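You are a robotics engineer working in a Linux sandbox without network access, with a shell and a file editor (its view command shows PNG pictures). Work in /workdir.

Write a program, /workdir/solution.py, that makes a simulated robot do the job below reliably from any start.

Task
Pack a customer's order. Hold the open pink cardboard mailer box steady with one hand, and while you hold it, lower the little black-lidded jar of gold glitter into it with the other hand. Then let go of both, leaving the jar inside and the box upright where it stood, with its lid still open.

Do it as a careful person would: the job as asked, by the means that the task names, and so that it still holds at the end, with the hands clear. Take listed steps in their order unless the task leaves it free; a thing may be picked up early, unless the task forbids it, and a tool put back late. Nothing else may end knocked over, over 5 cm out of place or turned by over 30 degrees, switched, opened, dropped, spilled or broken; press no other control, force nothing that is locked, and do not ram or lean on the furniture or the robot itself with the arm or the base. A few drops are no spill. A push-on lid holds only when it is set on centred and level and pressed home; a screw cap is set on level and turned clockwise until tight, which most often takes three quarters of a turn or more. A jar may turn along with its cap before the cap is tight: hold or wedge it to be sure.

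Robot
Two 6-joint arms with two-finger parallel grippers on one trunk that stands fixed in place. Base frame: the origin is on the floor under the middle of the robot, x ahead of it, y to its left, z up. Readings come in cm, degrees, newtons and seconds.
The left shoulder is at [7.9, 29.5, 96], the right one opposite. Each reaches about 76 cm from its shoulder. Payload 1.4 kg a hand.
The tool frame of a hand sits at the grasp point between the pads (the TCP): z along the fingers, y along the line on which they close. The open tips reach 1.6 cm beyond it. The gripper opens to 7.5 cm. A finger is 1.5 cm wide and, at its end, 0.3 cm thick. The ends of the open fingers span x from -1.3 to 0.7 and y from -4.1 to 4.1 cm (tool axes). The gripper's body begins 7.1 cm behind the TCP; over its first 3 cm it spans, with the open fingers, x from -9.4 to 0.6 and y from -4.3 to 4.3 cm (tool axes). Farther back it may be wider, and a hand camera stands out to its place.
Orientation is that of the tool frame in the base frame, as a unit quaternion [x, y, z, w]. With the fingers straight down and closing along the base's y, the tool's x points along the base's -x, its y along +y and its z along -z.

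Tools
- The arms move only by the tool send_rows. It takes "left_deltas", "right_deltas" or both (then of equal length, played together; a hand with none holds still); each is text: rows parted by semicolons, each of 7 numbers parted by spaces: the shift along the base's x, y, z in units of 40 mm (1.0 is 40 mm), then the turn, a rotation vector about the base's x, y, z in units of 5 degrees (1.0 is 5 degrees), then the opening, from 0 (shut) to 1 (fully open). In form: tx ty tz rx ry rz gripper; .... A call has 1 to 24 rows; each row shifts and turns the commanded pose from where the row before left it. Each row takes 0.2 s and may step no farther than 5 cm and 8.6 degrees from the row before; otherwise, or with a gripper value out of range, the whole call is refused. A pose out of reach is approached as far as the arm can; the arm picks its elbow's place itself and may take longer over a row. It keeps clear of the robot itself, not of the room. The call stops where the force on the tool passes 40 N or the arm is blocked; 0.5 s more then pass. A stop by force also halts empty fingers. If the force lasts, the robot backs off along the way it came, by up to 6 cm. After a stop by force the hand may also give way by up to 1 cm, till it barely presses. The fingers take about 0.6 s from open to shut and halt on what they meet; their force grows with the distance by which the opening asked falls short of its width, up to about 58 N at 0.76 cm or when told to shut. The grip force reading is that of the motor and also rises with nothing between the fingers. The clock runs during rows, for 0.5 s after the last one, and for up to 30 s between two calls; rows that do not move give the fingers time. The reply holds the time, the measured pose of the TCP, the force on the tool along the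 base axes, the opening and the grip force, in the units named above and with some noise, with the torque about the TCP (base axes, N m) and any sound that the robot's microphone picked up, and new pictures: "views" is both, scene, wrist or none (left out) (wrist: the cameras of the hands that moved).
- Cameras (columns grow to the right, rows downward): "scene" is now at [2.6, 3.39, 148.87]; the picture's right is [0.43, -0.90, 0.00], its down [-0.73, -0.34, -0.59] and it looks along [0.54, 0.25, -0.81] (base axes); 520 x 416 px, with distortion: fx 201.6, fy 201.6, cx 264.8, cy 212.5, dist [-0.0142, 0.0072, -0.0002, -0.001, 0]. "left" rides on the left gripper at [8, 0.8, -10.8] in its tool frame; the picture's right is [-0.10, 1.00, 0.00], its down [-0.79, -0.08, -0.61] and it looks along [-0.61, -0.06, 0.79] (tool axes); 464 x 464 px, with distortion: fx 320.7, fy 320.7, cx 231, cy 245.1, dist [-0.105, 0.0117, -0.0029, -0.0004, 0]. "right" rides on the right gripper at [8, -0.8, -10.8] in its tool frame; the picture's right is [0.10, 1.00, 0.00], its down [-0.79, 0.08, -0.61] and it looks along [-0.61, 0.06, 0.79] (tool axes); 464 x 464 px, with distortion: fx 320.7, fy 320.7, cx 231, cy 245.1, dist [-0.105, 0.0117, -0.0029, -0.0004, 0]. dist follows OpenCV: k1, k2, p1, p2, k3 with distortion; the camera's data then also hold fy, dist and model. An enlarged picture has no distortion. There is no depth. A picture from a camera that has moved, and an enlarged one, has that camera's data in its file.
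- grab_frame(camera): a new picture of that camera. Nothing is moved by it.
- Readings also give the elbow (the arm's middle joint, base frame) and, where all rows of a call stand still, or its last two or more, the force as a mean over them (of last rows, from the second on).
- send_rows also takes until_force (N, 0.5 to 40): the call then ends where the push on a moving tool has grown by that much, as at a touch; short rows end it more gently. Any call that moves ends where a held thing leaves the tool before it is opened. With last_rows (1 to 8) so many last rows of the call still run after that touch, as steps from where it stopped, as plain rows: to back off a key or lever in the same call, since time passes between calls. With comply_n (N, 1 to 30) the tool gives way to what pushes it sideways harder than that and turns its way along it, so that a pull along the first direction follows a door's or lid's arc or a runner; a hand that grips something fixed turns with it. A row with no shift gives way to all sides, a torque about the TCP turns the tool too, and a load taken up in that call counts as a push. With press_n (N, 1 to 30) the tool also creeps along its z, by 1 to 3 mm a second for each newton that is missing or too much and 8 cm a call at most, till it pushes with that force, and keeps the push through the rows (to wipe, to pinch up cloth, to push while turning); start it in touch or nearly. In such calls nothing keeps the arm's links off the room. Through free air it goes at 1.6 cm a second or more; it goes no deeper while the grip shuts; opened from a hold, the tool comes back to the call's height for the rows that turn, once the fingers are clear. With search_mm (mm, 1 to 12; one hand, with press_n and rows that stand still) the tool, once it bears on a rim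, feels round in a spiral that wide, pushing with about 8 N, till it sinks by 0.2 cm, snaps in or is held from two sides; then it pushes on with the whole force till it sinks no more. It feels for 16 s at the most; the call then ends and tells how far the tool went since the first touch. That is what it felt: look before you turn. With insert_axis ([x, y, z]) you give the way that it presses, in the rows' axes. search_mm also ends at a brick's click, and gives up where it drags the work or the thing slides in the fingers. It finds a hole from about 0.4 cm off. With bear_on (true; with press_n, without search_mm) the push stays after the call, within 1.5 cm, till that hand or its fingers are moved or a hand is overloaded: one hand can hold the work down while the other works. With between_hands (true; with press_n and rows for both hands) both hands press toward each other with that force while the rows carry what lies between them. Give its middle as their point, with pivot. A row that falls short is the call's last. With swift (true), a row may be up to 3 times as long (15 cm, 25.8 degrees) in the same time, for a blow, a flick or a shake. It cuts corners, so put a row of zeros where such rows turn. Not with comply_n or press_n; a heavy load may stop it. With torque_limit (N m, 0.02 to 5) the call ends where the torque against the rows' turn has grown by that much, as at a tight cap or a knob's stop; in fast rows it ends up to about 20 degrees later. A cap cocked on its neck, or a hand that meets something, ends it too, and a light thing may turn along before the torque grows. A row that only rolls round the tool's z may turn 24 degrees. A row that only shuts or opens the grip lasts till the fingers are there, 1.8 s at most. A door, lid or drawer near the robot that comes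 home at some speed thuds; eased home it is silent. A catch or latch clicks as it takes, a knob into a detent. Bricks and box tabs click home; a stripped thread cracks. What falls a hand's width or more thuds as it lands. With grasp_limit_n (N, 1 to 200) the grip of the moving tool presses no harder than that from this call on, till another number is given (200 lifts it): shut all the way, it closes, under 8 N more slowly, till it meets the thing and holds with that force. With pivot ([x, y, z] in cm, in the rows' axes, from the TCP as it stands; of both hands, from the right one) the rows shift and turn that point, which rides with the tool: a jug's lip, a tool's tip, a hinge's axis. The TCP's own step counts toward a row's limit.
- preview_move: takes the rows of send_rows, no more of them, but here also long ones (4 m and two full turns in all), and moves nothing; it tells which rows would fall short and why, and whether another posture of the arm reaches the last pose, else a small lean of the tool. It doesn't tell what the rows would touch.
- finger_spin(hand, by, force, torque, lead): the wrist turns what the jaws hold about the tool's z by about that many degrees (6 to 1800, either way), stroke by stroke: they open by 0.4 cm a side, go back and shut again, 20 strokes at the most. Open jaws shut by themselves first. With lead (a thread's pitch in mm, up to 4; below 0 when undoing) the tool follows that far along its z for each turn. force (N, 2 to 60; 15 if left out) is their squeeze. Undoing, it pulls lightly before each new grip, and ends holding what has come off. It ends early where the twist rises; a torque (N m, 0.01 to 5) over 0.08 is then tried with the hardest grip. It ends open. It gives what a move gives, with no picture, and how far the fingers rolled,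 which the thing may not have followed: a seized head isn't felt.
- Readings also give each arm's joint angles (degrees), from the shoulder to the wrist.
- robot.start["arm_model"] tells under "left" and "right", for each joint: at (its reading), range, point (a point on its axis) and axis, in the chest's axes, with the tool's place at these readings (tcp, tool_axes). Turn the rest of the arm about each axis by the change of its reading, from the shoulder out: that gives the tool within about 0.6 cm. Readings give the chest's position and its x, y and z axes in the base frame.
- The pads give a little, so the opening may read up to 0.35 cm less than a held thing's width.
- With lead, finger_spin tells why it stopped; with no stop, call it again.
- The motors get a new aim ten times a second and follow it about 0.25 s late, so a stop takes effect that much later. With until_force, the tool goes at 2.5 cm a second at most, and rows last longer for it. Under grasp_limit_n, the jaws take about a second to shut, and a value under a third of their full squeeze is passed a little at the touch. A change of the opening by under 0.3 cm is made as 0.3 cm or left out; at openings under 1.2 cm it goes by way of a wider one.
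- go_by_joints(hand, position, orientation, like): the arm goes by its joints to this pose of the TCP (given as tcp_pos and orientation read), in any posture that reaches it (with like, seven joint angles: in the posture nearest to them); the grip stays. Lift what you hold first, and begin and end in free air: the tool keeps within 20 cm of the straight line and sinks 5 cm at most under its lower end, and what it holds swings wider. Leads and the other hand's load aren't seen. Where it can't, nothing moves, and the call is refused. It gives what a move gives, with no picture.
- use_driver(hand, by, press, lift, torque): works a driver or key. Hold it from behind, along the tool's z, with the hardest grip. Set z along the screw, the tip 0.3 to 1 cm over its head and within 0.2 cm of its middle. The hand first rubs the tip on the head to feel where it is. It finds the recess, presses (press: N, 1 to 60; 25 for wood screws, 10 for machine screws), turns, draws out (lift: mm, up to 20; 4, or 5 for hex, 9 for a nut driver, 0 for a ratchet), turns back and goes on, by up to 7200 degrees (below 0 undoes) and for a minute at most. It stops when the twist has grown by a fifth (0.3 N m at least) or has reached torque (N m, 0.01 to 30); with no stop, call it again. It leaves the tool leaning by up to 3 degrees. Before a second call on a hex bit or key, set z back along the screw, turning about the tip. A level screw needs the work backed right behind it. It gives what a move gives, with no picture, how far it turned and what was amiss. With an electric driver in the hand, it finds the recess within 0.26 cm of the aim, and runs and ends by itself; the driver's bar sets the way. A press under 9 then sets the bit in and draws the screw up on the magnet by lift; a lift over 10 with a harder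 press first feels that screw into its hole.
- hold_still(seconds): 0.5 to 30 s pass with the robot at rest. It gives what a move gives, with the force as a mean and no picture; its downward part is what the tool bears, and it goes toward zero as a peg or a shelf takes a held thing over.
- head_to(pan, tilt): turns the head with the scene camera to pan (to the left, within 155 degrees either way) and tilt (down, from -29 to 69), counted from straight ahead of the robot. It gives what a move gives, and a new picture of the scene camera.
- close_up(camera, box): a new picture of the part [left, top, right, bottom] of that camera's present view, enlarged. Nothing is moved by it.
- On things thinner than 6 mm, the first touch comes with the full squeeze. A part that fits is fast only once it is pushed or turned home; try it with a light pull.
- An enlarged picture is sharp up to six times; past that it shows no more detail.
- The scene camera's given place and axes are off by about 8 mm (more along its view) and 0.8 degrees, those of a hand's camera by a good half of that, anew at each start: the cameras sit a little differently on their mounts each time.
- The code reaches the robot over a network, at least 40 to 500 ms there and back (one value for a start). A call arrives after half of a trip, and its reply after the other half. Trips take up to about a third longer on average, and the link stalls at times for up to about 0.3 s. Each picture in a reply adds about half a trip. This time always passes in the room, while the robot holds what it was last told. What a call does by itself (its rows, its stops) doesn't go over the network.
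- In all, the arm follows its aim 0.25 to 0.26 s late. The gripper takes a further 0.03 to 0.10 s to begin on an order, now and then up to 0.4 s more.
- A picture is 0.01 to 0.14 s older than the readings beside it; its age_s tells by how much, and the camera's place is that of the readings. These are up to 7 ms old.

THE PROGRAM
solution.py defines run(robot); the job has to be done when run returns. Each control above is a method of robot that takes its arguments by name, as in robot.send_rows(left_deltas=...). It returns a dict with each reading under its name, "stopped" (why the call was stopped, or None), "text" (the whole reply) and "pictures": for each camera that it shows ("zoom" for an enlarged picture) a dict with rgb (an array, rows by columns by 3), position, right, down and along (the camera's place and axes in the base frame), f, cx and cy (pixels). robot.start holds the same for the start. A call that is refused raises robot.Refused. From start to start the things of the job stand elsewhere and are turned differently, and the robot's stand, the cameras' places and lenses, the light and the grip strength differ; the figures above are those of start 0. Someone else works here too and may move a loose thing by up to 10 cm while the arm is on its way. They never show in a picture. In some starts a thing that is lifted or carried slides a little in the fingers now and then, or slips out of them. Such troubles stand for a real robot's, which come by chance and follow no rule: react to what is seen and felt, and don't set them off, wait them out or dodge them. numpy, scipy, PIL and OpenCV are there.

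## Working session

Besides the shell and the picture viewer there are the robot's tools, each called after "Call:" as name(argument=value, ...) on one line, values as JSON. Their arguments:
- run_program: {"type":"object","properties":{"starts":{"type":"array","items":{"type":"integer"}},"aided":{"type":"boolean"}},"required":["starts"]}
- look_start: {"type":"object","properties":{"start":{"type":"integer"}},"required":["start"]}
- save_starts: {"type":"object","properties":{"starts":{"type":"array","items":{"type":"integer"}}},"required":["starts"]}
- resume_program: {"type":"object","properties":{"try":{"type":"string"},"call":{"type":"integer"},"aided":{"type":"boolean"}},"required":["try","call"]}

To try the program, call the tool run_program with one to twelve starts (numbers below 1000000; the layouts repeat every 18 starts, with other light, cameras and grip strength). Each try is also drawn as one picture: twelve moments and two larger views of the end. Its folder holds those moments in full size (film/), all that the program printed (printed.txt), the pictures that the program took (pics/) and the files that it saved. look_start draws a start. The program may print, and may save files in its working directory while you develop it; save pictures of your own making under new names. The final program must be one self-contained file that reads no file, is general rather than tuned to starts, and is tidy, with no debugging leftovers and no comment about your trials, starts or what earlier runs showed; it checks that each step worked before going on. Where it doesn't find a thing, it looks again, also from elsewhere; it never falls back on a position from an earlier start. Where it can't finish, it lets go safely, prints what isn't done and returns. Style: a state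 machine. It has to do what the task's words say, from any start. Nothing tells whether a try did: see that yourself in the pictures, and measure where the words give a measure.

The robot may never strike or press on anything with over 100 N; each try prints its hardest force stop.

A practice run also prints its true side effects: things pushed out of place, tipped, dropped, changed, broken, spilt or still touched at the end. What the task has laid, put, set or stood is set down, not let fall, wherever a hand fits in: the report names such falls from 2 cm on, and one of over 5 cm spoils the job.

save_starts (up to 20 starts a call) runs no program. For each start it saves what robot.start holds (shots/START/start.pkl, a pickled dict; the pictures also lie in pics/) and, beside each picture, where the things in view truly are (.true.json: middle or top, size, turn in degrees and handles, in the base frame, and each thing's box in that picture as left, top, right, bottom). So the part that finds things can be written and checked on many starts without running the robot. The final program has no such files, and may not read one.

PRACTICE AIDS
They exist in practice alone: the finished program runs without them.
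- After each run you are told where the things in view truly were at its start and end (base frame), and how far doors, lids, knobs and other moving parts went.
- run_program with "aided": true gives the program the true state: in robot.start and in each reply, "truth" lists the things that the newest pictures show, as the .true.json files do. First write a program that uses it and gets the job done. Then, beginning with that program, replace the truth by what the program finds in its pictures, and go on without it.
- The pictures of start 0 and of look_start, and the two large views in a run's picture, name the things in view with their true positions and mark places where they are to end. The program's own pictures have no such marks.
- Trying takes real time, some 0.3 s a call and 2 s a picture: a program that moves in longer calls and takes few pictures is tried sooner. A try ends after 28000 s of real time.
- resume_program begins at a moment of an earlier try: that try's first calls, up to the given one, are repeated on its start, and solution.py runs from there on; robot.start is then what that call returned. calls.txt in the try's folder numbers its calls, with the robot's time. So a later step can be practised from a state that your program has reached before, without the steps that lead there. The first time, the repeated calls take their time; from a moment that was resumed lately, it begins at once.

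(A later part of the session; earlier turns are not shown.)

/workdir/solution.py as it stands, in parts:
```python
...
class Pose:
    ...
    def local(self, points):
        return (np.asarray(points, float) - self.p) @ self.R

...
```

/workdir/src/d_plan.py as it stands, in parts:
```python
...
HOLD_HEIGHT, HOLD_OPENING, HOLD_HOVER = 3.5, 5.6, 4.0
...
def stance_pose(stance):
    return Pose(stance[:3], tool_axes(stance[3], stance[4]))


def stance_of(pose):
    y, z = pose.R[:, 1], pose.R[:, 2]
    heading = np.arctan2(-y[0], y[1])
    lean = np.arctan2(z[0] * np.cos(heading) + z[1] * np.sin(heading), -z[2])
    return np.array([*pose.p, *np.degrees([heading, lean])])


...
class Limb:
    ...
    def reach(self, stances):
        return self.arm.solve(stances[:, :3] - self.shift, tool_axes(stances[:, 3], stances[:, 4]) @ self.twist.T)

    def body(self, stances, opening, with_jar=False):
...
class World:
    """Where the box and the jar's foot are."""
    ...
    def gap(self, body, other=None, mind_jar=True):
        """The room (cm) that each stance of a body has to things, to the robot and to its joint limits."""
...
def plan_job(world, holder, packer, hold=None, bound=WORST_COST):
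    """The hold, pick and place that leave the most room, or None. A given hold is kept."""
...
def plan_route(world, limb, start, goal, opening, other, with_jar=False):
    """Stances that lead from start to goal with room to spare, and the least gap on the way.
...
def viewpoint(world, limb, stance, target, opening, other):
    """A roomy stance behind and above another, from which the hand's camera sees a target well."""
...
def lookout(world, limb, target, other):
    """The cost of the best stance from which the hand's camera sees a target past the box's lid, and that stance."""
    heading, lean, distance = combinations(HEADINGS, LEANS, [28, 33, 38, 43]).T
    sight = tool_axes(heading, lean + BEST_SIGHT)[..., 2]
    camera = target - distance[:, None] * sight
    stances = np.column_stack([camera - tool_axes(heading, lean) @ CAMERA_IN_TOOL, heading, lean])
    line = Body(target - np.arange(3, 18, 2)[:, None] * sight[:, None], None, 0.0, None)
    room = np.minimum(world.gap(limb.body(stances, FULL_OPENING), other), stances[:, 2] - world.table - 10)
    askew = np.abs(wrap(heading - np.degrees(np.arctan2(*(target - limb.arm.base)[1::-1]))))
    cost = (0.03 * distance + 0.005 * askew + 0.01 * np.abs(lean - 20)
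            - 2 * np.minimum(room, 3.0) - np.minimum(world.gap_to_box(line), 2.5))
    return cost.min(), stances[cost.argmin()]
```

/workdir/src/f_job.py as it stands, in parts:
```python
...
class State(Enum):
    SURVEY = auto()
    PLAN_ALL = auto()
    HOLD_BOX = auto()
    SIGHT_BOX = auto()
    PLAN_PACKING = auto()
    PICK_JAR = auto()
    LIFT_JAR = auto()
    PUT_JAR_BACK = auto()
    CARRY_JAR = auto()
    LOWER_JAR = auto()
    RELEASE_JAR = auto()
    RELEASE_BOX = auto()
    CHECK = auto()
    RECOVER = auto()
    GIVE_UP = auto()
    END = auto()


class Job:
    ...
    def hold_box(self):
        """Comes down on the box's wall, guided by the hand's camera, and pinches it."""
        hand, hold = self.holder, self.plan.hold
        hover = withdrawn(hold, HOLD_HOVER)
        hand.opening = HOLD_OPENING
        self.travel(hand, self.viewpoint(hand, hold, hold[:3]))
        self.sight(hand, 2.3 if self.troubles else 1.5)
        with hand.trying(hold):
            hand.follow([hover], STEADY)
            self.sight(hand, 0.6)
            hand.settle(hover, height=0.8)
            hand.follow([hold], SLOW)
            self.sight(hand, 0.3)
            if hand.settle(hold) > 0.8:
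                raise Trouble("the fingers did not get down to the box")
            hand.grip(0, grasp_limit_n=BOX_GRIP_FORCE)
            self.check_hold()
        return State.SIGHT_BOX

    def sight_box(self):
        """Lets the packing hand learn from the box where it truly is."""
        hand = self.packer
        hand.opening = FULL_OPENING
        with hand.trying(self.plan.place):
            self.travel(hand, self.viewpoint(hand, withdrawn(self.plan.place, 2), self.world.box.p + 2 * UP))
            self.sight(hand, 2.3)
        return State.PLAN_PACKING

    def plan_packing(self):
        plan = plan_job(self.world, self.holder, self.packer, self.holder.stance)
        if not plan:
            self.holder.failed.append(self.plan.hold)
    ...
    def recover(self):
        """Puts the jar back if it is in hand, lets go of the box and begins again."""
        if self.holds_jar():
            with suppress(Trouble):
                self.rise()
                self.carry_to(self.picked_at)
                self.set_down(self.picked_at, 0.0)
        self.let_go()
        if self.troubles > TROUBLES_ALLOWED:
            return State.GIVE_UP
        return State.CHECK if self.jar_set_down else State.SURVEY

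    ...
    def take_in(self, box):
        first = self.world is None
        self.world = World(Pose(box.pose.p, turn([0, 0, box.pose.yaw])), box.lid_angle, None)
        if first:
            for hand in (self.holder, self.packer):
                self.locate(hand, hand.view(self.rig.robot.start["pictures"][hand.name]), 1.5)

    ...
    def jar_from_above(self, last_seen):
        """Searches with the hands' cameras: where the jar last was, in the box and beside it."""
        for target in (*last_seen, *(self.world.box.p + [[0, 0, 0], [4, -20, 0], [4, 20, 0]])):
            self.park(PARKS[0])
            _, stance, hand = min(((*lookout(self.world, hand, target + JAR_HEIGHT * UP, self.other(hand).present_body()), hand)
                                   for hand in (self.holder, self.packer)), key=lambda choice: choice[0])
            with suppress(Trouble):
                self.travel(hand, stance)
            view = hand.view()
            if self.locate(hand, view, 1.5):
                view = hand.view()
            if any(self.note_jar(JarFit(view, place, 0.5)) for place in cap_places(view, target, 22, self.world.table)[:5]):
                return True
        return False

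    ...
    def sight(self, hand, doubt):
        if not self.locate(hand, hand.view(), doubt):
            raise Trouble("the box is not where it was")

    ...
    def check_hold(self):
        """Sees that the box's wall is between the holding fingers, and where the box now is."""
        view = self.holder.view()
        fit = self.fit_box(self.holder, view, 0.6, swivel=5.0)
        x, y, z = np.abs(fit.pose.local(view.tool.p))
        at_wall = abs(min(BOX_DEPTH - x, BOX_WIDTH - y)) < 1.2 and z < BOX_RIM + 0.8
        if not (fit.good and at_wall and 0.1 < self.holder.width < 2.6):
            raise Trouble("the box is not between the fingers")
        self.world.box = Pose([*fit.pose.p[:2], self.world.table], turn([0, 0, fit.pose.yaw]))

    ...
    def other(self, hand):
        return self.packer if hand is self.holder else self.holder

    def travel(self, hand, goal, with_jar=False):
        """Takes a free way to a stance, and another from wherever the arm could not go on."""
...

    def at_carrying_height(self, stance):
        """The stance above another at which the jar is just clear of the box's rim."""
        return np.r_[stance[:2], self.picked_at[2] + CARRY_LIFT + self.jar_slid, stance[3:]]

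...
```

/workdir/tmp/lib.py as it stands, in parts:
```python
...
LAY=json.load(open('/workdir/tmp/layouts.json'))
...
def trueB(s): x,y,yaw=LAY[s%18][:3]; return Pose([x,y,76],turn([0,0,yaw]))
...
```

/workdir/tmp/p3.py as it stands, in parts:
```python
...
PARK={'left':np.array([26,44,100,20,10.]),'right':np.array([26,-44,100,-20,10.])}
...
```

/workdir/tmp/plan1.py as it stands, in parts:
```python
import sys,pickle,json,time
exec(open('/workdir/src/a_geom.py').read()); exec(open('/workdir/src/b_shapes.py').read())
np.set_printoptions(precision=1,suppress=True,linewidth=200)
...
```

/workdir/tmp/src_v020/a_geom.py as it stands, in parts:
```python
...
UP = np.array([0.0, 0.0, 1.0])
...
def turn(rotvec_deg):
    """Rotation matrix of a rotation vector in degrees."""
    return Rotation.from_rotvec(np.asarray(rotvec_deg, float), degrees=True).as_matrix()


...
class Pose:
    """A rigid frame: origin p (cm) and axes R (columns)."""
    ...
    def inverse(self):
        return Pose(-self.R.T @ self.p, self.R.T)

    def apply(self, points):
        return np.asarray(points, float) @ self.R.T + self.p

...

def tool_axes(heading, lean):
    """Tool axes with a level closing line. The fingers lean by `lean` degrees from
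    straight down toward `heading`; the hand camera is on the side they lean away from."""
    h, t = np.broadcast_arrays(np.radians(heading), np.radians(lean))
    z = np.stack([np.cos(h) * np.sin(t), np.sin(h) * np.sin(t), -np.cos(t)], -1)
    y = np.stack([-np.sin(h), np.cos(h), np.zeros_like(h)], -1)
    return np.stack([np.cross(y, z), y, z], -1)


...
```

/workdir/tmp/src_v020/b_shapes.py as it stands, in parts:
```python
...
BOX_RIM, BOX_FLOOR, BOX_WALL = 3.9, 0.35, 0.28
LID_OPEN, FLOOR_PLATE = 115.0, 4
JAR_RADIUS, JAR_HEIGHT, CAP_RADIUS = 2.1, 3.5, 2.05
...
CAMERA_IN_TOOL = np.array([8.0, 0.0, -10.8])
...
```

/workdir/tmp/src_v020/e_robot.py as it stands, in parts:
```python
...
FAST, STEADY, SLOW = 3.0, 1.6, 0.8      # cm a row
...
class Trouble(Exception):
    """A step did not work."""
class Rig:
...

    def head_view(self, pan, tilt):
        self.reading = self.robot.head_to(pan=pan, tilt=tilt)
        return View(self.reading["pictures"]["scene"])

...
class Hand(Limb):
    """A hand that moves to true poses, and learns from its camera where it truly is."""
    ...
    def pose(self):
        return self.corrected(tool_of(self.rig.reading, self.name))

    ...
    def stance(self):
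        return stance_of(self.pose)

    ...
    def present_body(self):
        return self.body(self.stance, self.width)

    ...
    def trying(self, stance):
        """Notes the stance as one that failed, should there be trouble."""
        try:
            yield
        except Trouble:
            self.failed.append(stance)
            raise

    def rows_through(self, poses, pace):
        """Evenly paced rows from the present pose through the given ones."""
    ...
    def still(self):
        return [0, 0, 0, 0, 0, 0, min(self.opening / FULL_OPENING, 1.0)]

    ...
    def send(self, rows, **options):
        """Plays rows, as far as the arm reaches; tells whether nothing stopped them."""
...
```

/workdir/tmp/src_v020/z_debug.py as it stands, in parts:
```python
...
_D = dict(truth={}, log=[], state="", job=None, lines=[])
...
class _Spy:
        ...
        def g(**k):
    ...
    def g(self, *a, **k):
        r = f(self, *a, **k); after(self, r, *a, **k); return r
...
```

```bash
cd /workdir; grep -E "^[A-Z]|plan|fit" runs/021_start125/trace.txt | cut -c1-200;  grep -E "^[A-Z]|plan|jar [TF]" runs/021_start115/trace.txt | cut -c1-200
```

```text
SURVEY 0s truth box [48.9, 17.3, 78.0] -20.0/0 jar [54.0, -13.0, 77.6]/0
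  fit l True ov 0.84 ed 19 db 2.21 d [-0.09  0.03  0.35] [-0.6  0.9 -0.2] bias [0. 0. 0.] [0. 0. 0.] cam [ 0.5  -0.24  0.04] 0.60 at [-35.97  22.34  23.84]
  fit r True ov 0.96 ed 66 db 1.28 d [-0.16 -1.58 -0.7 ] [-1.5  2.9  1.2] bias [0. 0. 0.] [0. 0. 0.] cam [ 0.37 -0.38  0.13] 0.81 at [-12.34 -29.6   22.95]
PLAN_ALL 7s truth box [48.9, 17.3, 78.0] -20.0/0 jar [54.0, -13.0, 77.6]/0
  plan 0.53 left hold [4.84 7.33 3.5 ] [-65.51  50.  ] pick [ 53.42 -14.45  77.8   70.    40.  ] place [-0.   -4.    2.65] [70. 40.]
HOLD_BOX 7s truth box [48.9, 17.3, 78.0] -20.0/0 jar [54.0, -13.0, 77.6]/0
  fit l True ov 0.99 ed 84 db 0.16 d [ 0.12 -1.38 -1.31] [-0.4  1.9 -2. ] bias [-0.09  0.03  0.35] [0.6 0.9 0.2] cam [ 0.5  -0.24  0.04] 0.60 at [4.13 7.81 8.5 ]
  fit l True ov 0.99 ed 81 db 0.16 d [ 0.05  0.18 -0.08] [0.1 0.1 0. ] bias [ 0.03 -1.35 -0.96] [ 3.4  1.3 -0. ] cam [ 0.5  -0.24  0.04] 0.60 at [4.76 7.71 7.27]
  fit l True ov 0.91 ed 63 db 0.14 d [-0.01 -0.01  0.06] [ 0.3 -0.1 -0. ] bias [ 0.08 -1.16 -1.05] [ 3.4  1.5 -0.1] cam [ 0.5  -0.24  0.04] 0.60 at [4.98 7.47 4.04]
  fit l True ov 0.93 ed 44 db 0.16 d [-0.17  0.04  0.06] [ 1.2 -1.4  7.2] bias [ 0.07 -1.17 -0.98] [3.3 1.7 0.1] cam [ 0.5  -0.24  0.04] 0.60 at [4.6  7.35 3.19]
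SIGHT_BOX 24s truth box [48.4, 18.0, 78.0] -25.0/0 jar [54.0, -13.0, 77.6]/0
  fit r True ov 0.99 ed 129 db 0.07 d [-0.11 -0.42 -0.7 ] [ 0.4  1.7 -1. ] bias [-0.16 -1.58 -0.7 ] [ 1.5  2.9 -1.2] cam [ 0.37 -0.38  0.13] 0.81 at [ 1.88 -6.86 10.81]
PLAN_PACKING 29s truth box [48.4, 18.0, 78.0] -25.0/0 jar [54.0, -13.0, 77.6]/0
  plan 0.23 left hold [4.65 7.33 3.24] [-65.49  49.78] pick [ 53.35 -14.42  77.8   60.    35.  ] place [ 0.   -4.    2.65] [60. 35.]
PICK_JAR 29s truth box [48.4, 18.0, 78.0] -25.0/0 jar [54.0, -13.0, 77.6]/0
LIFT_JAR 45s truth box [48.4, 18.0, 78.0] -25.0/0 jar [54.0, -13.0, 77.6]/0
CARRY_JAR 47s truth box [48.4, 18.0, 78.0] -25.0/0 jar [53.4, -13.1, 81.7]/2
LOWER_JAR 53s truth box [48.4, 18.0, 78.0] -25.0/0 jar [47.4, 14.6, 83.8]/2
  fit l True ov 0.95 ed 46 db 0.16 d [-0.09  0.05  0.06] [ 0.5 -1.1 -0. ] bias [ 0.07 -1.17 -0.98] [3.3 1.7 0.1] cam [ 0.5  -0.24  0.04] 0.60 at [4.6  7.39 3.2 ]
  fit r True ov 0.99 ed 119 db 0.05 d [ 0.28 -0.27 -0.76] [0.1 0.4 0.8] bias [-0.26 -2.   -0.74] [0.8 3.1 0.7] cam [ 0.37 -0.38  0.13] 0.81 at [ 0.55 -3.96  8.34]
  fit r True ov 0.99 ed 118 db 0.03 d [ 0.03 -0.01  0.03] [-0.3 -0.2 -0.1] bias [ 0.01 -2.27 -1.5 ] [0.  3.2 0.3] cam [ 0.37 -0.38  0.13] 0.81 at [-0.06 -3.82  5.16]
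RELEASE_JAR 62s truth box [48.4, 18.0, 78.0] -25.0/0 jar [46.8, 15.0, 78.0]/2
RELEASE_BOX 72s truth box [48.5, 17.9, 78.0] -25.0/0 jar [46.8, 14.9, 78.0]/0
CHECK 78s truth box [48.5, 17.9, 78.0] -25.0/0 jar [46.8, 14.9, 78.0]/0
END 89s truth box [48.5, 17.9, 78.0] -25.0/0 jar [46.8, 14.9, 78.0]/0
SURVEY 0s truth box [56.5, 11.5, 78.0] -10.0/0 jar [59.0, -8.0, 77.6]/0
  jar True [58.43 -5.7  77.02] from [58.03 -5.22 77.01] sh 1.00 dk 1.25 g 0.52 db 0.13
PLAN_ALL 8s truth box [56.5, 11.5, 78.0] -10.0/0 jar [59.0, -8.0, 77.6]/0
  plan 0.68 left hold [4.83 7.47 3.5 ] [-54.35  40.  ] pick [58.23 -6.05 79.31 60.   45.  ] place [ 1.   -3.3   2.65] [60. 45.]
HOLD_BOX 8s truth box [56.5, 11.5, 78.0] -10.0/0 jar [59.0, -8.0, 77.6]/0
SIGHT_BOX 28s truth box [56.7, 11.3, 78.0] -8.0/0 jar [59.0, -8.0, 77.6]/0
PLAN_PACKING 33s truth box [56.7, 11.3, 78.0] -8.0/0 jar [59.0, -8.0, 77.6]/0
  plan 0.43 left hold [4.67 7.51 3.56] [-54.28  40.13] pick [58.23 -6.05 79.31 60.   45.  ] place [ 1.   -3.3   2.65] [60. 45.]
PICK_JAR 33s truth box [56.7, 11.3, 78.0] -8.0/0 jar [59.0, -8.0, 77.6]/0
  jar True [58.87 -6.07 76.82] from [58.43 -5.7  77.01] sh 1.00 dk 1.01 g 0.57 db 0.13
  jar True [58.79 -5.9  76.98] from [58.87 -6.07 77.01] sh 0.98 dk 1.02 g 0.59 db 0.12
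LIFT_JAR 48s truth box [56.8, 11.3, 78.1] -8.0/1 jar [59.1, -8.1, 77.6]/0
CARRY_JAR 50s truth box [56.8, 11.3, 78.1] -8.0/1 jar [58.3, -8.4, 81.1]/4
LOWER_JAR 55s truth box [56.8, 11.3, 78.1] -8.0/1 jar [57.5, 8.3, 84.6]/2
RELEASE_JAR 64s truth box [56.8, 11.3, 78.1] -8.0/1 jar [57.5, 8.4, 78.2]/2
RELEASE_BOX 76s truth box [56.8, 11.3, 78.1] -8.0/1 jar [57.4, 8.4, 78.1]/1
CHECK 82s truth box [56.9, 11.3, 78.0] -8.0/0 jar [57.5, 8.4, 78.0]/0
  jar True [56.95 10.68 77.37] from [57.41 10.56 77.36] sh 0.97 dk 1.48 g 0.20 db 0.13
END 93s truth box [56.9, 11.3, 78.0] -8.0/0 jar [57.5, 8.4, 78.0]/0
```

```bash
cd /workdir; cat > tmp/h2.py <<'EOF'
import sys,glob,re,numpy as np
out=[]
for f in sorted(glob.glob('runs/0[12]*/trace.txt')):
    T=open(f).read()
    m=re.search(r'plan [\d.]+ (\w+) hold \[(.*?)\] \[(.*?)\]',T)
    b0=re.search(r'SURVEY \d+s truth box (\[.*?\]) (\S+)/',T); b1=re.search(r'SIGHT_BOX \d+s truth box (\[.*?\]) (\S+)/',T); b2=re.search(r'END \d+s truth box (\[.*?\]) (\S+)/',T)
    if not(m and b0 and b1 and b2): continue
    p=np.array(m[2].split(),float); h,l=map(float,m[3].split()); y0=float(b0[2])
    rel=(h-y0+180)%360-180
    seg=T[T.index('HOLD_BOX'):T.index('SIGHT_BOX')]
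    at=[np.array(x.split(),float) for x in re.findall(r' at \[(.*?)\]',seg)]
    w=re.findall(r"grasp_limit_n': 10\} -> \[.*?\] w=(\S+) g=(\S+)",seg)
    s=int(re.search(r'start(\d+)',f)[1])
    out.append((s%18,f.split('/')[1],p[:2],round(rel),l,(float(b1[2])-y0+180)%360-180,np.linalg.norm(np.array(eval(b1[1]))-eval(b0[1])).round(1),(float(b2[2])-y0+180)%360-180,w[-1] if w else None,at[-2],at[-1]))
np.set_printoptions(precision=2,suppress=True)
for o in sorted(out,key=lambda o:o[:2]):
    if abs(o[2][0])>4.2 and abs(o[2][1])>6.6 or abs(o[5])>2: print(*o)
print(len(out))
EOF
python3 tmp/h2.py
```

```text
2 019_start110 [ 4.84 -7.33] 46 50.0 1.0 0.4 0.0 ('2.00', '11') [ 5.05 -6.86  4.14] [ 4.73 -7.31  3.45]
3 019_start111 [4.36 7.61] -30 55.0 -3.0 0.4 -3.0 ('1.74', '13') [4.63 7.63 5.64] [4.27 7.63 3.4 ]
3 021_start129 [4.36 7.61] -30 55.0 -11.0 1.7 -12.0 ('1.51', '6') [4.38 7.87 4.49] [3.96 7.81 3.01]
7 020_start115 [4.83 7.47] -44 40.0 -3.0 0.6 -3.0 ('1.94', '11') [5.27 7.33 3.87] [4.63 7.48 2.95]
7 021_start115 [4.83 7.47] -44 40.0 2.0 0.3 2.0 ('1.74', '13') [5.2  7.34 3.77] [4.73 7.53 3.51]
7 021_start133 [4.83 7.47] -45 40.0 -3.0 0.5 -3.0 ('1.82', '9') [5.17 7.44 3.96] [4.66 7.51 3.21]
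9 020_start117 [4.84 7.33] -44 50.0 -1.0 0.3 -1.0 ('2.02', '12') [5.31 7.07 4.06] [4.69 7.41 3.45]
10 020_start118 [ 4.84 -7.33] 44 50.0 -1.0 0.2 -1.0 ('2.01', '7') [ 5.24 -7.23  3.89] [ 4.82 -7.24  3.45]
11 011_start101 [ 5.04 -7.07] -144 -10.0 0.0 0.4 0.0 ('2.34', '13') [ 5.27 -7.09  3.37] [ 5.09 -6.83  3.22]
11 019_start29 [ 5.04 -7.07] -142 -10.0 8.0 1.2 8.0 ('2.13', '9') [ 5.23 -6.96  3.25] [ 5.52 -7.02  2.88]
16 011_start106 [4.87 7.33] -45 45.0 0.0 0.1 0.0 ('1.94', '11') [5.22 7.41 3.66] [4.83 7.27 3.26]
16 020_start124 [4.84 7.33] -46 50.0 -4.0 0.5 -4.0 ('2.17', '13') [5.41 7.33 4.13] [4.73 7.21 3.07]
17 011_start107 [4.87 7.33] -46 45.0 2.0 0.5 2.0 ('1.86', '9') [5.23 7.5  4.92] [4.83 7.41 3.32]
17 021_start125 [4.84 7.33] -46 50.0 -5.0 0.9 -5.0 ('2.05', '13') [4.98 7.47 4.04] [4.6  7.35 3.19]
44
```

```bash
cd /workdir; python3 - <<'EOF'
p='src/d_plan.py'; s=open(p).read()
s=s.replace("stances[:, 2] - world.table - 10)","stances[:, 2] - world.table - LID_TOP)")
s=s.replace('''    """The cost of the best stance from which the hand's camera sees a target past the box's lid, and that stance."""''',
'''    """The best stance above the height of the box's lid from which the hand's camera sees a target
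    past that lid, after its cost."""''')
open(p,'w').write(s)
p='src/b_shapes.py'; s=open(p).read()
s=s.replace("LID_OPEN, FLOOR_PLATE = 115.0, 4","LID_OPEN, LID_TOP, FLOOR_PLATE = 115.0, 15.0, 4")
open(p,'w').write(s)
p='src/f_job.py'; s=open(p).read()
s=s.replace("    HOLD_BOX = auto()\n","    HOLD_BOX = auto()\n    STRAIGHTEN_BOX = auto()\n")
s=s.replace('''        hand.opening = HOLD_OPENING
        self.travel(hand, self.viewpoint(hand, hold, hold[:3]))
        self.sight(hand, 2.3 if self.troubles else 1.5)
        with hand.trying(hold):
''','''        self.travel(hand, self.lookout(hand, self.world.box.p)[1])
        self.sight(hand, 2.0)
        hand.opening = HOLD_OPENING
        with hand.trying(hold):
            self.travel(hand, self.viewpoint(hand, hold, hold[:3]))
            self.sight(hand, 1.3)
''')
s=s.replace('''            self.check_hold()
        return State.SIGHT_BOX
''','''            self.check_hold()
        return State.STRAIGHTEN_BOX

    def straighten_box(self):
        """Takes the box back to where it stood, should the pinch have swivelled it."""
        hand = self.holder
        distance, angle = self.world.box.gap(self.box_stood)
        goal = self.box_stood @ self.world.box.inverse() @ hand.pose
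        if (distance > 0.9 or angle > 5.0) and hand.reach(stance_of(goal)[None])[1][0] > 0:
            held = hand.pose.inverse() @ self.world.box
            hand.send(hand.rows_through([goal], SLOW / 2) + [hand.still()] * 2)
            self.world.box = laid_flat(hand.pose @ held, self.world.table)
            self.check_hold()
        return State.SIGHT_BOX
''')
s=s.replace("World(Pose(box.pose.p, turn([0, 0, box.pose.yaw])), box.lid_angle, None)","World(laid_flat(box.pose, box.pose.p[2]), box.lid_angle, None)")
s=s.replace("self.world.box = Pose([*fit.pose.p[:2], self.world.table], turn([0, 0, fit.pose.yaw]))","self.world.box = laid_flat(fit.pose, self.world.table)")
s=s.replace('''            _, stance, hand = min(((*lookout(self.world, hand, target + JAR_HEIGHT * UP, self.other(hand).present_body()), hand)
                                   for hand in (self.holder, self.packer)), key=lambda choice: choice[0])
            with suppress(Trouble):
                self.travel(hand, stance)
''','''            hand = min(self.holder, self.packer, key=lambda hand: self.lookout(hand, target)[0])
            with suppress(Trouble):
                self.travel(hand, self.lookout(hand, target)[1])
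''')
s=s.replace('''    def at_carrying_height(self''','''    def lookout(self, hand, place):
        return lookout(self.world, hand, place + BOX_RIM * UP, self.other(hand).present_body())

    def at_carrying_height(self''')
open(p,'w').write(s)
p='src/a_geom.py'; s=open(p).read()
s=s.replace('''def tool_axes(heading, lean):''','''def laid_flat(pose, height):
    return Pose([*pose.p[:2], height], turn([0, 0, pose.yaw]))


def tool_axes(heading, lean):''')
open(p,'w').write(s)
EOF
cat > tmp/p5.py <<'EOF'
exec(open('/workdir/tmp/p3.py').read().split("if __name__")[0])
for s in range(18):
    W=World(trueB(s),115,np.r_[LAY[s][3:],76.]); P=plan_job(W,L['left'],L['right'])
    h,k='left','right'; o=L[k].body(PARK[k],7.5); t=W.box.p+BOX_RIM*UP
    c,st=lookout(W,L[h],t,o); cam=stance_pose(st).apply(CAMERA_IN_TOOL)
    v=viewpoint(W,L[h],P.hold,P.hold[:3],HOLD_OPENING,o)
    print(s,st.round(0),'d%.0f g%.1f r%.1f'%(np.linalg.norm(cam-t),W.gap(L[h].body(st,7.5),o)[0],plan_route(W,L[h],PARK[h],st,7.5,o)[1]),v.round(0),'r%.1f'%plan_route(W,L[h],st,v,HOLD_OPENING,o)[1],'direct %.1f'%plan_route(W,L[h],PARK[h],v,HOLD_OPENING,o)[1],flush=True)
EOF
python3 tmp/p5.py
```

```text
0 [ 33.  18.  94. -30.  15.] d28 g7.3 r5.7 [35. 22. 86.  8. 30.] r5.2 direct 4.1
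1 [ 41.  13.  94. -30.  15.] d28 g10.5 r5.7 [ 50.  17.  86. -35.  35.] r5.1 direct 5.1
2 [ 37.  15.  94. -20.  15.] d28 g4.6 r3.1 [ 34.  11.  85. -23.  50.] r4.2 direct 3.4
3 [40. 14. 97.  0. 20.] d33 g5.0 r5.0 [ 58.  18.  88. -71.  35.] r3.1 direct 2.9
4 [ 41.  15.  95. -20.   5.] d28 g3.6 r3.6 [ 47.  21.  85. -69.  50.] r4.0 direct 4.7
5 [ 38.  14.  94. -30.  15.] d28 g10.7 r5.7 [44. 19. 86. -9. 35.] r5.1 direct 4.7
6 [ 48.  21.  94. -10.  15.] d28 g9.1 r5.8 [ 55.  28.  86. -24.  25.] r5.3 direct 5.3
7 [ 52.  23.  96. -70.  25.] d33 g3.5 r3.5 [ 61.  20.  86. -55.  40.] r3.6 direct 2.8
8 [ 42.  14.  94. -50.  15.] d28 g3.1 r3.1 [ 48.  17.  85. -64.  50.] r4.0 direct 4.7
9 [ 36.   9.  95. -40.   5.] d28 g3.7 r3.4 [ 45.  12.  85. -99.  50.] r4.0 direct 4.7
10 [ 43.  11.  95. -30.   5.] d28 g3.2 r2.7 [ 55.  12.  88. -83.  35.] r3.2 direct 3.0
11 [ 43.  18.  94. -20.  15.] d28 g7.2 r5.8 [40. 20. 85. 40. 50.] r4.3 direct 3.3
12 [ 35.   5.  95. -40.   5.] d28 g3.6 r3.6 [ 36.  11.  92.   6. -12.] r2.2 direct 2.2
13 [ 40.  20.  94. -20.  15.] d28 g11.2 r5.8 [46. 26. 86. -9. 35.] r5.1 direct 5.1
14 [ 50.  14.  94. -20.  15.] d28 g4.7 r4.7 [53. 20. 86.  6. 35.] r5.1 direct 5.1
15 [ 42.  11.  94. -20.  15.] d28 g3.4 r2.8 [ 38.   7.  85. -55.  50.] r3.8 direct 3.5
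16 [ 46.   3.  95. -90.  30.] d33 g3.6 r3.6 [ 53.  -5.  86. -78.  45.] r3.4 direct 4.1
17 [ 46.  18.  95. -20.   5.] d28 g3.5 r3.2 [ 55.  24.  86. -65.  45.] r4.0 direct 4.4
```

```bash
cd /workdir; python3 - <<'EOF'
p='src/f_job.py'; s=open(p).read()
s=s.replace('''        """Puts the jar back if it is in hand, lets go of the box and begins again."""
''','''        """Puts the jar back if it is in hand, lets go of the box and begins again."""
        self.rig.rest()
''')
open(p,'w').write(s)
p='src/e_robot.py'; s=open(p).read()
s=s.replace('''    def head_view(self''','''    def rest(self):
        self.reading = self.robot.hold_still(seconds=1.0)

    def head_view(self''')
open(p,'w').write(s)
EOF
cat > src/y_fault.py <<'EOF'


# ---------------------------------------------------------------- practice-only fault injection
_F = dict(done=False)
def _rng(job): return np.random.default_rng(int(abs(np.sum(job.rig.robot.start["pictures"]["scene"]["rgb"][::7, ::7].astype(int)))))
_survey = Job.survey
def _fsurvey(self):
    r = _survey(self)
    if not _F["done"] and FAULT in ("jar", "box"):
        _F["done"] = True; g = _rng(self); W = self.world
        for _ in range(200):
            a = g.uniform(0, 2 * np.pi); d = g.uniform(4, 10) * np.array([np.cos(a), np.sin(a), 0])
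            box, jar = (W.box, W.jar + d) if FAULT == "jar" else (Pose(W.box.p + d, turn([0, 0, W.box.yaw + g.uniform(-15, 15)])), W.jar)
            x, y, _z = box.local(jar)
            if (abs(y) > 14 or x > 11.5 or x < -17) and jar[0] < 61 and 34 < box.p[0] < 57: break
        W.box, W.jar = box, jar; print("FAULT", FAULT, d.round(1))
    return r
Job.survey = _fsurvey
_follow = Hand.follow
def _ffollow(self, stances, pace):
    job = _D["job"]
    if FAULT == "drop" and not _F["done"] and _D["state"] == "carry_jar":
        _F["done"] = True; share = _rng(job).uniform(0.3, 1.0); print("FAULT drop", round(share, 2))
        rows = self.rows_through([stance_pose(s) for s in stances], pace); n = max(int(share * len(rows)), 2)
        self.send(rows[:n - 1] + [rows[n - 1][:6] + [0.68]] + [r[:6] + [0.68] for r in rows[n:n + 1]])
        self.send([self.still()])
        raise Trouble("dropped")
    return _follow(self, stances, pace)
Hand.follow = _ffollow
EOF
cat > build.sh <<'EOF'
#!/bin/bash
cd /workdir; cat src/[a-f]_*.py > solution.py
if [ -n "$2" ]; then echo "FAULT = '$2'" >> solution.py; cat src/y_fault.py >> solution.py; fi
if [ "$1" = debug ]; then cat src/z_debug.py >> solution.py; fi
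python3 -m py_compile solution.py && wc -l solution.py
EOF
./build.sh debug box
```

```text
1461 solution.py
```

Call:
run_program(starts=[136,137,138,139,147,151], aided=true)

```text
start 136: the program ran to its end; ended at 151 s after 87 calls; force stops 0; side effects: none; picture: runs/022_start136/film.png
truly, at the start (base frame, cm): mailer box middle [46.4, 9.8, 78.0], turned -68.0 degrees; glitter jar middle [54.0, -8.0, 77.6], turned -90.0 degrees; mailer lid middle [43.4, 17.3, 85.9], turned to 115.0 degrees (shut 0.0, open 115.0); lid middle [54.0, -8.0, 79.1], turned -90.0 degrees
truly, at the end (base frame, cm): mailer box middle [46.2, 12.5, 78.0], turned -92.0 degrees; glitter jar middle [49.4, 11.1, 78.0], turned -91.0 degrees; mailer lid middle [46.5, 20.6, 85.9], turned to 115.0 degrees (shut 0.0, open 115.0)
truly, parts that move: mailer lid turns from 0 (shut) to 115 (open) degrees: 115 at the start, 115 to 115 on the way, 115 at the end; kitchen scale tare button slides from 0 (shut) to 2 (open) mm: -0 at the start, -0 to -0 on the way, -0 at the end; blue pouch zip turns from 0 (shut) to 70 (open) degrees: -0 at the start, -0 to -0 on the way, -0 at the end
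FAULT box [ 5.5 -3.8  0. ]
HOLD_BOX: the box is not where it was
HOLD_BOX: the box is not between the fingers
Done: the jar is in the box, which stands open where it stood.

start 137: the program ran to its end; ended at 106 s after 64 calls; force stops 0; side effects: none; picture: runs/022_start137/film.png
truly, at the start (base frame, cm): mailer box middle [48.1, 16.4, 78.0], turned -140.0 degrees; glitter jar middle [54.0, -3.0, 77.6], turned -90.0 degrees; mailer lid middle [54.3, 21.6, 85.9], turned to 115.0 degrees (shut 0.0, open 115.0); lid middle [54.0, -3.0, 79.1], turned -90.0 degrees; kitchen scale tare button middle [67.4, 15.5, 77.9], slid to -0.0 (shut 0.0, open 0.2)
truly, at the end (base frame, cm): mailer box middle [48.1, 16.5, 78.0], turned -140.0 degrees; glitter jar middle [50.5, 15.8, 78.0], turned -90.0 degrees; mailer lid middle [54.3, 21.8, 85.9], turned to 115.0 degrees (shut 0.0, open 115.0); lid middle [50.5, 15.8, 79.5], turned -90.0 degrees
truly, parts that move: mailer lid turns from 0 (shut) to 115 (open) degrees: 115 at the start, 115 to 115 on the way, 115 at the end; kitchen scale tare button slides from 0 (shut) to 2 (open) mm: -0 at the start, -0 to -0 on the way, -0 at the end; blue pouch zip turns from 0 (shut) to 70 (open) degrees: -0 at the start, -0 to -0 on the way, -0 at the end
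FAULT box [-0.6  9.7  0. ]
HOLD_BOX: the box is not where it was
Done: the jar is in the box, which stands open where it stood.

start 138: the program ran to its end; ended at 143 s after 56 calls; force stops 0; side effects: none; picture: runs/022_start138/film.png
truly, at the start (base frame, cm): mailer box middle [37.4, 3.3, 78.0], turned 6.0 degrees; glitter jar middle [49.0, -8.0, 77.6], turned -90.0 degrees; mailer lid middle [29.4, 2.5, 85.9], turned to 115.0 degrees (shut 0.0, open 115.0); lid middle [49.0, -8.0, 79.1], turned -90.0 degrees; kitchen scale tare button middle [62.4, 10.5, 77.9], slid to -0.0 (shut 0.0, open 0.2)
truly, at the end (base frame, cm): mailer box middle [38.6, 6.7, 78.0], turned 7.0 degrees; glitter jar middle [49.0, -8.0, 77.6], turned -90.0 degrees; mailer lid middle [30.5, 5.8, 85.9], turned to 115.0 degrees (shut 0.0, open 115.0)
truly, parts that move: mailer lid turns from 0 (shut) to 115 (open) degrees: 115 at the start, 115 to 115 on the way, 115 at the end; kitchen scale tare button slides from 0 (shut) to 2 (open) mm: -0 at the start, -0 to -0 on the way, -0 at the end
FAULT box [-1.2 -4.2  0. ]
SIGHT_BOX: the box is not where it was
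HOLD_BOX: the box is not where it was
HOLD_BOX: the box is not where it was
HOLD_BOX: the box is not where it was
HOLD_BOX: the box is not where it was
Not done: the jar is not packed.

start 139: the program ran to its end; ended at 103 s after 65 calls; force stops 0; side effects: none; picture: runs/022_start139/film.png
truly, at the start (base frame, cm): mailer box middle [45.6, 18.0, 78.0], turned 171.0 degrees; glitter jar middle [49.0, -8.0, 77.6], turned -90.0 degrees; mailer lid middle [53.6, 16.7, 85.9], turned to 115.0 degrees (shut 0.0, open 115.0); lid middle [49.0, -8.0, 79.1], turned -90.0 degrees; kitchen scale tare button middle [62.4, 10.5, 77.9], slid to -0.0 (shut 0.0, open 0.2)
truly, at the end (base frame, cm): mailer box middle [45.6, 18.0, 78.0], turned 171.0 degrees; glitter jar middle [44.9, 14.8, 78.0], turned -87.0 degrees; lid middle [44.9, 14.8, 79.5], turned -87.0 degrees; mailer lid middle [53.5, 16.6, 85.9], turned to 115.0 degrees (shut 0.0, open 115.0)
truly, parts that move: mailer lid turns from 0 (shut) to 115 (open) degrees: 115 at the start, 115 to 115 on the way, 115 at the end; kitchen scale tare button slides from 0 (shut) to 2 (open) mm: -0 at the start, -0 to -0 on the way, -0 at the end; blue pouch zip turns from 0 (shut) to 70 (open) degrees: -0 at the start, -0 to -0 on the way, -0 at the end
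FAULT box [2.6 7.9 0. ]
HOLD_BOX: the box is not where it was
Done: the jar is in the box, which stands open where it stood.

start 147: the program ran to its end; ended at 70 s after 42 calls; force stops 0; side effects: none; picture: runs/022_start147/film.png
truly, at the start (base frame, cm): mailer box middle [50.6, 14.1, 78.0], turned -56.0 degrees; glitter jar middle [59.0, -13.0, 77.6], turned -90.0 degrees; mailer lid middle [46.0, 20.8, 85.9], turned to 115.0 degrees (shut 0.0, open 115.0); lid middle [59.0, -13.0, 79.1], turned -90.0 degrees
truly, at the end (base frame, cm): mailer box middle [50.5, 18.5, 78.0], turned -79.0 degrees; glitter jar middle [59.0, -13.0, 77.6], turned -90.0 degrees; mailer lid middle [48.9, 26.4, 85.9], turned to 115.0 degrees (shut 0.0, open 115.0)
truly, parts that move: mailer lid turns from 0 (shut) to 115 (open) degrees: 115 at the start, 115 to 115 on the way, 115 at the end; kitchen scale tare button slides from 0 (shut) to 2 (open) mm: -0 at the start, -0 to -0 on the way, -0 at the end
FAULT box [-5.5 -3.1  0. ]
HOLD_BOX: the box is not where it was
HOLD_BOX: the box is not between the fingers
PLAN_ALL: there is no room for both hands at the box
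PLAN_ALL: there is no room for both hands at the box
PLAN_ALL: there is no room for both hands at the box
Not done: the jar is not packed.

start 151: the program ran to its end; ended at 97 s after 63 calls; force stops 0; side effects: none; picture: runs/022_start151/film.png
truly, at the start (base frame, cm): mailer box middle [56.5, 11.5, 78.0], turned -10.0 degrees; glitter jar middle [59.0, -8.0, 77.6], turned -90.0 degrees; mailer lid middle [48.5, 12.9, 85.9], turned to 115.0 degrees (shut 0.0, open 115.0); lid middle [59.0, -8.0, 79.1], turned -90.0 degrees
truly, at the end (base frame, cm): mailer box middle [56.1, 11.5, 78.0], turned -12.0 degrees; glitter jar middle [56.8, 8.7, 78.0], turned -89.0 degrees; mailer lid middle [48.2, 13.2, 85.9], turned to 115.0 degrees (shut 0.0, open 115.0)
truly, parts that move: mailer lid turns from 0 (shut) to 115 (open) degrees: 115 at the start, 115 to 115 on the way, 115 at the end; kitchen scale tare button slides from 0 (shut) to 2 (open) mm: -0 at the start, -0 to -0 on the way, -0 at the end; blue pouch zip turns from 0 (shut) to 70 (open) degrees: -0 at the start, -0 to -0 on the way, -0 at the end
FAULT box [-9.5  2.7  0. ]
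HOLD_BOX: the box is not where it was
Done: the jar is in the box, which stands open where it stood.
```

```bash
cd /workdir; for s in 136 147; do echo == $s; sed -n 1,200p runs/022_start$s/trace.txt | awk '/^RECOVER/{n++} n<=1{print} n==2{exit}' | cut -c1-200 | tail -32; done
```

```text
== 136
PLAN_ALL 8s truth box [46.4, 9.8, 78.0] -68.0/0 jar [54.0, -8.0, 77.6]/0
  plan 1.58 left hold [ 4.86 -7.18  3.5 ] [-23.77  55.  ] pick [53.1  -9.28 76.56 90.   45.  ] place [-0.    3.3   2.65] [80. 45.]
HOLD_BOX 8s truth box [46.4, 9.8, 78.0] -68.0/0 jar [54.0, -8.0, 77.6]/0
  route gap 4.8 to [ 42.54   8.08  96.49 -20.    15.  ]
  #6 15.8s l n=16 d=[ 17.58 -34.87  -1.61] r=[ -0.6  -4.4 -39. ]  -> [43.55  9.43 98.73] w=7.50 g=0 F=[-6.  3. -3.] 
  fit l True ov 0.99 ed 111 db 0.24 d [ 5.22 -3.84  0.15] [ 0.8 -0.2  0. ] bias [-0.76 -0.84 -1.85] [-0.  -1.3  1.2] cam [-0.27 -0.16 -0.01] 0.90 at [-0.81 -2.84 22.79]
  TROUBLE the box is not where it was
RECOVER 16s truth box [46.4, 9.8, 78.0] -68.0/0 jar [54.0, -8.0, 77.6]/0
SURVEY 18s truth box [46.4, 9.8, 78.0] -68.0/0 jar [54.0, -8.0, 77.6]/0
  route gap 3.8 to [ 26.  44. 100.  20.  10.]
  #9 21.8s l n=16 d=[-16.78  35.41   3.12] r=[ 0.5  5.8 39.7]  -> [ 26.83  44.55 101.63] w=7.50 g=0 F=[-2. -2. -2.] 
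  scene box (array([45.38,  8.82, 74.26]), np.float64(-68.2), np.float64(116.0), np.float64(0.99), 188)
  jar True [53.1  -8.88 74.27] from [52.88 -8.68 74.26] sh 1.00 dk 1.14 g 0.48 db 0.12
PLAN_ALL 23s truth box [46.4, 9.8, 78.0] -68.0/0 jar [54.0, -8.0, 77.6]/0
  plan 0.88 left hold [4.36 7.61 3.5 ] [-98.2  55. ] pick [52.73 -9.01 76.56 20.   30.  ] place [ 0.   -4.6   2.65] [20. 30.]
HOLD_BOX 23s truth box [46.4, 9.8, 78.0] -68.0/0 jar [54.0, -8.0, 77.6]/0
  route gap 2.6 to [ 40.78   9.63  92.91 -10.    10.  ]
  #13 32.0s l n=15 d=[ 14.71 -34.08  -6.88] r=[ -0.4  -0.4 -29.4]  -> [41.39 10.55 94.88] w=7.50 g=0 F=[-5.  3. -2.] 
  fit l True ov 0.99 ed 157 db 0.11 d [-0.26 -0.04  0.12] [ 0.4 -0.1  0.4] bias [-0.76 -0.84 -1.85] [-0.  -1.3  1.2] cam [-0.27 -0.16 -0.01] 0.90 at [-2.68 -4.32 18.93]
  route gap 2.9 to [ 53.66  11.01  86.67 -83.2   35.  ]
  #15 35.6s l n=13 d=[13.29  1.34 -6.49] r=[-16.6 -16.  -73.8]  -> [54.86 11.79 88.61] w=5.61 g=0 F=[-8.  1. -2.] 
  fit l True ov 0.99 ed 79 db 0.38 d [ 0.12 -0.22  0.17] [ 2.3 -0.5  0.3] bias [-1.02 -0.88 -1.72] [-0.5 -1.4  0.9] cam [-0.27 -0.16 -0.01] 0.90 at [ 1.33  8.54 12.84]
  #17 38.4s l n=10 d=[ 0.11 -3.1  -5.3 ] r=[-22.8   1.7 -15.7]  -> [54.88  8.63 83.28] w=5.61 g=0 F=[-9.  0.  0.] 
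  fit l True ov 0.98 ed 72 db 0.17 d [ 0.08 -0.29 -0.35] [ 0.2  0.2 -0.9] bias [-0.9  -1.1  -1.55] [-1.3  0.9  1.1] cam [-0.27 -0.16 -0.01] 0.90 at [4.5  7.41 7.14]
  #19 39.8s l n=3 d=[0.   0.35 0.38] r=[-0.7 -0.   1.5]  -> [54.68  8.92 82.34] w=5.61 g=0 F=[ 5. -1. -1.] 
  #20 41.1s l n=4 d=[0.2  0.06 1.32] r=[-0.3 -1.3  0.3]  -> [54.93  9.04 83.55] w=5.61 g=0 F=[ 7. -0. -1.] 
  #21 43.1s l n=7 d=[-0.05 -0.06 -3.89] r=[ 0.3 -0.  -0.1]  -> [55.24  9.   81.32] w=5.61 g=0 F=[1. 1. 1.] 
  fit l True ov 0.85 ed 65 db 0.14 d [-0.02 -0.11 -0.02] [-0.3 -0.  -0.1] bias [-0.82 -1.39 -1.9 ] [-0.3  1.   1.4] cam [-0.27 -0.16 -0.01] 0.90 at [4.39 7.81 5.17]
  #23 44.9s l n=5 d=[-0.34  0.09 -1.65] r=[0.9 1.5 0.2]  -> [54.87  9.   79.66] w=5.61 g=0 F=[-2. -1.  1.] 
  #24 49.6s l n=1 d=[0. 0. 0.] r=[0. 0. 0.] {'grasp_limit_n': 10} -> [54.2   9.02 79.33] w=0.53 g=13 F=[-2. -0.  0.] 
  fit l False ov 0.54 ed 19 db 0.61 d [ 1.34 -0.16 -0.17] [-0.1 -0.7  2.4] bias [-0.84 -1.49 -1.92] [-0.3  0.7  1.6] cam [-0.27 -0.16 -0.01] 0.90 at [4.63 8.05 3.01]
  TROUBLE the box is not between the fingers
== 147
PLAN_ALL 7s truth box [50.6, 14.1, 78.0] -56.0/0 jar [59.0, -13.0, 77.6]/0
  plan 0.54 left hold [4.84 7.33 3.5 ] [-89.85  50.  ] pick [ 58.63 -13.65  79.18  40.    35.  ] place [-0.   -4.    2.65] [40. 35.]
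HOLD_BOX 7s truth box [50.6, 14.1, 78.0] -56.0/0 jar [59.0, -13.0, 77.6]/0
  route gap 3.1 to [ 41.86  12.32  95.88 -30.     5.  ]
  #6 15.0s l n=14 d=[ 16.3  -31.41  -4.94] r=[  0.6   5.2 -50. ]  -> [42.09 12.71 95.21] w=7.50 g=0 F=[-7.  4. -3.] 
  fit l True ov 0.94 ed 135 db 0.20 d [-4.36 -3.55  0.68] [-1.5  3.2  9. ] bias [-0.3  -0.33  0.98] [ 0.3 -0.7  0.1] cam [ 0.38  0.79 -0.19] 0.82 at [-3.96 -6.42 20.02]
  TROUBLE the box is not where it was
RECOVER 15s truth box [50.6, 14.1, 78.0] -56.0/0 jar [59.0, -13.0, 77.6]/0
SURVEY 17s truth box [50.6, 14.1, 78.0] -56.0/0 jar [59.0, -13.0, 77.6]/0
  route gap 3.3 to [ 26.  44. 100.  20.  10.]
  #9 20.7s l n=14 d=[-15.8   31.63   3.8 ] r=[ 0.  -4.1 50. ]  -> [26.39 44.38 98.52] w=7.50 g=0 F=[-1. -1. -2.] 
  scene box (array([50.33, 13.72, 76.85]), np.float64(-55.5), np.float64(116.6), np.float64(0.99), 157)
  jar True [ 58.95 -13.39  76.87] from [ 58.83 -13.28  76.85] sh 1.00 dk 1.24 g 0.51 db 0.13
PLAN_ALL 22s truth box [50.6, 14.1, 78.0] -56.0/0 jar [59.0, -13.0, 77.6]/0
  plan 0.85 left hold [4.38 7.69 3.5 ] [-85.49  50.  ] pick [ 58.61 -13.59  79.15  30.    35.  ] place [ 0.   -4.    2.65] [30. 35.]
HOLD_BOX 22s truth box [50.6, 14.1, 78.0] -56.0/0 jar [59.0, -13.0, 77.6]/0
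  route gap 2.7 to [ 45.95  15.32  95.51 -20.    10.  ]
  #13 27.9s l n=15 d=[ 19.86 -28.74  -4.  ] r=[ 11.9  -1.7 -40.2]  -> [46.32 15.62 94.94] w=7.50 g=0 F=[-5.  2. -3.] 
  fit l True ov 0.99 ed 139 db 0.12 d [-0.1   0.15  0.09] [0.2 0.1 0.1] bias [-0.3  -0.33  0.98] [ 0.3 -0.7  0.1] cam [ 0.38  0.79 -0.19] 0.82 at [-3.91 -2.63 19.15]
  route gap 2.8 to [ 57.86  18.11  88.95 -70.49  40.  ]
  #15 31.1s l n=11 d=[11.94  2.66 -7.05] r=[-20.  -20.  -50.5]  -> [58.44 18.04 88.1 ] w=5.60 g=0 F=[-6.  0. -0.] 
  fit l True ov 0.97 ed 76 db 0.40 d [ 0.14 -0.37  0.31] [2.9 0.3 0.3] bias [-0.4  -0.18  1.06] [ 0.2 -0.6  0.1] cam [ 0.38  0.79 -0.19] 0.82 at [ 1.26  8.71 12.58]
  #17 33.7s l n=8 d=[ 0.97 -3.03 -5.12] r=[-13.3  -1.4 -15.4]  -> [59.28 15.14 83.15] w=5.60 g=0 F=[-6. -1. -1.] 
  fit l True ov 0.99 ed 81 db 0.17 d [ 0.02 -0.07 -0.39] [-1.3 -0.2 -0.7] bias [-0.27 -0.54  1.38] [-0.5  2.3  0.4] cam [ 0.38  0.79 -0.19] 0.82 at [4.2  7.72 7.26]
  #19 36.0s l n=7 d=[ 0.12 -0.06 -3.78] r=[ 0.8 -0.1  0.7]  -> [59.47 15.12 79.59] w=5.60 g=0 F=[ 1. -0.  1.] 
  fit l True ov 0.85 ed 68 db 0.17 d [-0.05 -0.03  0.1 ] [-0.4 -0.5 -0. ] bias [-0.25 -0.61  0.98] [-0.   1.   0.9] cam [ 0.38  0.79 -0.19] 0.82 at [4.32 7.82 3.75]
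  #21 37.5s l n=3 d=[-0.02 -0.   -0.32] r=[1.2 0.7 0.7]  -> [59.4  15.19 78.96] w=5.60 g=0 F=[-5. -0. -0.] 
  #22 38.7s l n=3 d=[ 0.05 -0.07  0.31] r=[ 0.1 -0.2  0.1]  -> [59.37 15.16 78.67] w=5.60 g=0 F=[ 3.  1. -1.] 
  #23 39.9s l n=3 d=[ 0.08 -0.04  0.6 ] r=[ 0.  -0.3 -0.2]  -> [59.19 15.16 78.83] w=5.60 g=0 F=[-1.  0. -1.] 
  #24 44.8s l n=1 d=[0. 0. 0.] r=[0. 0. 0.] {'grasp_limit_n': 10} -> [59.52 15.23 79.46] w=0.25 g=14 F=[-3.  0. -0.] stopped in row 1 (left hand): the held thing left the tool; the commanded pose is n
  fit l False ov 0.34 ed 22 db 0.62 d [ 0.45  0.01 -0.06] [-0.  -0.3  0.9] bias [-0.3  -0.65  1.08] [-0.3  0.6  1.2] cam [ 0.38  0.79 -0.19] 0.82 at [4.5  8.28 3.6 ]
  TROUBLE the box is not between the fingers
```

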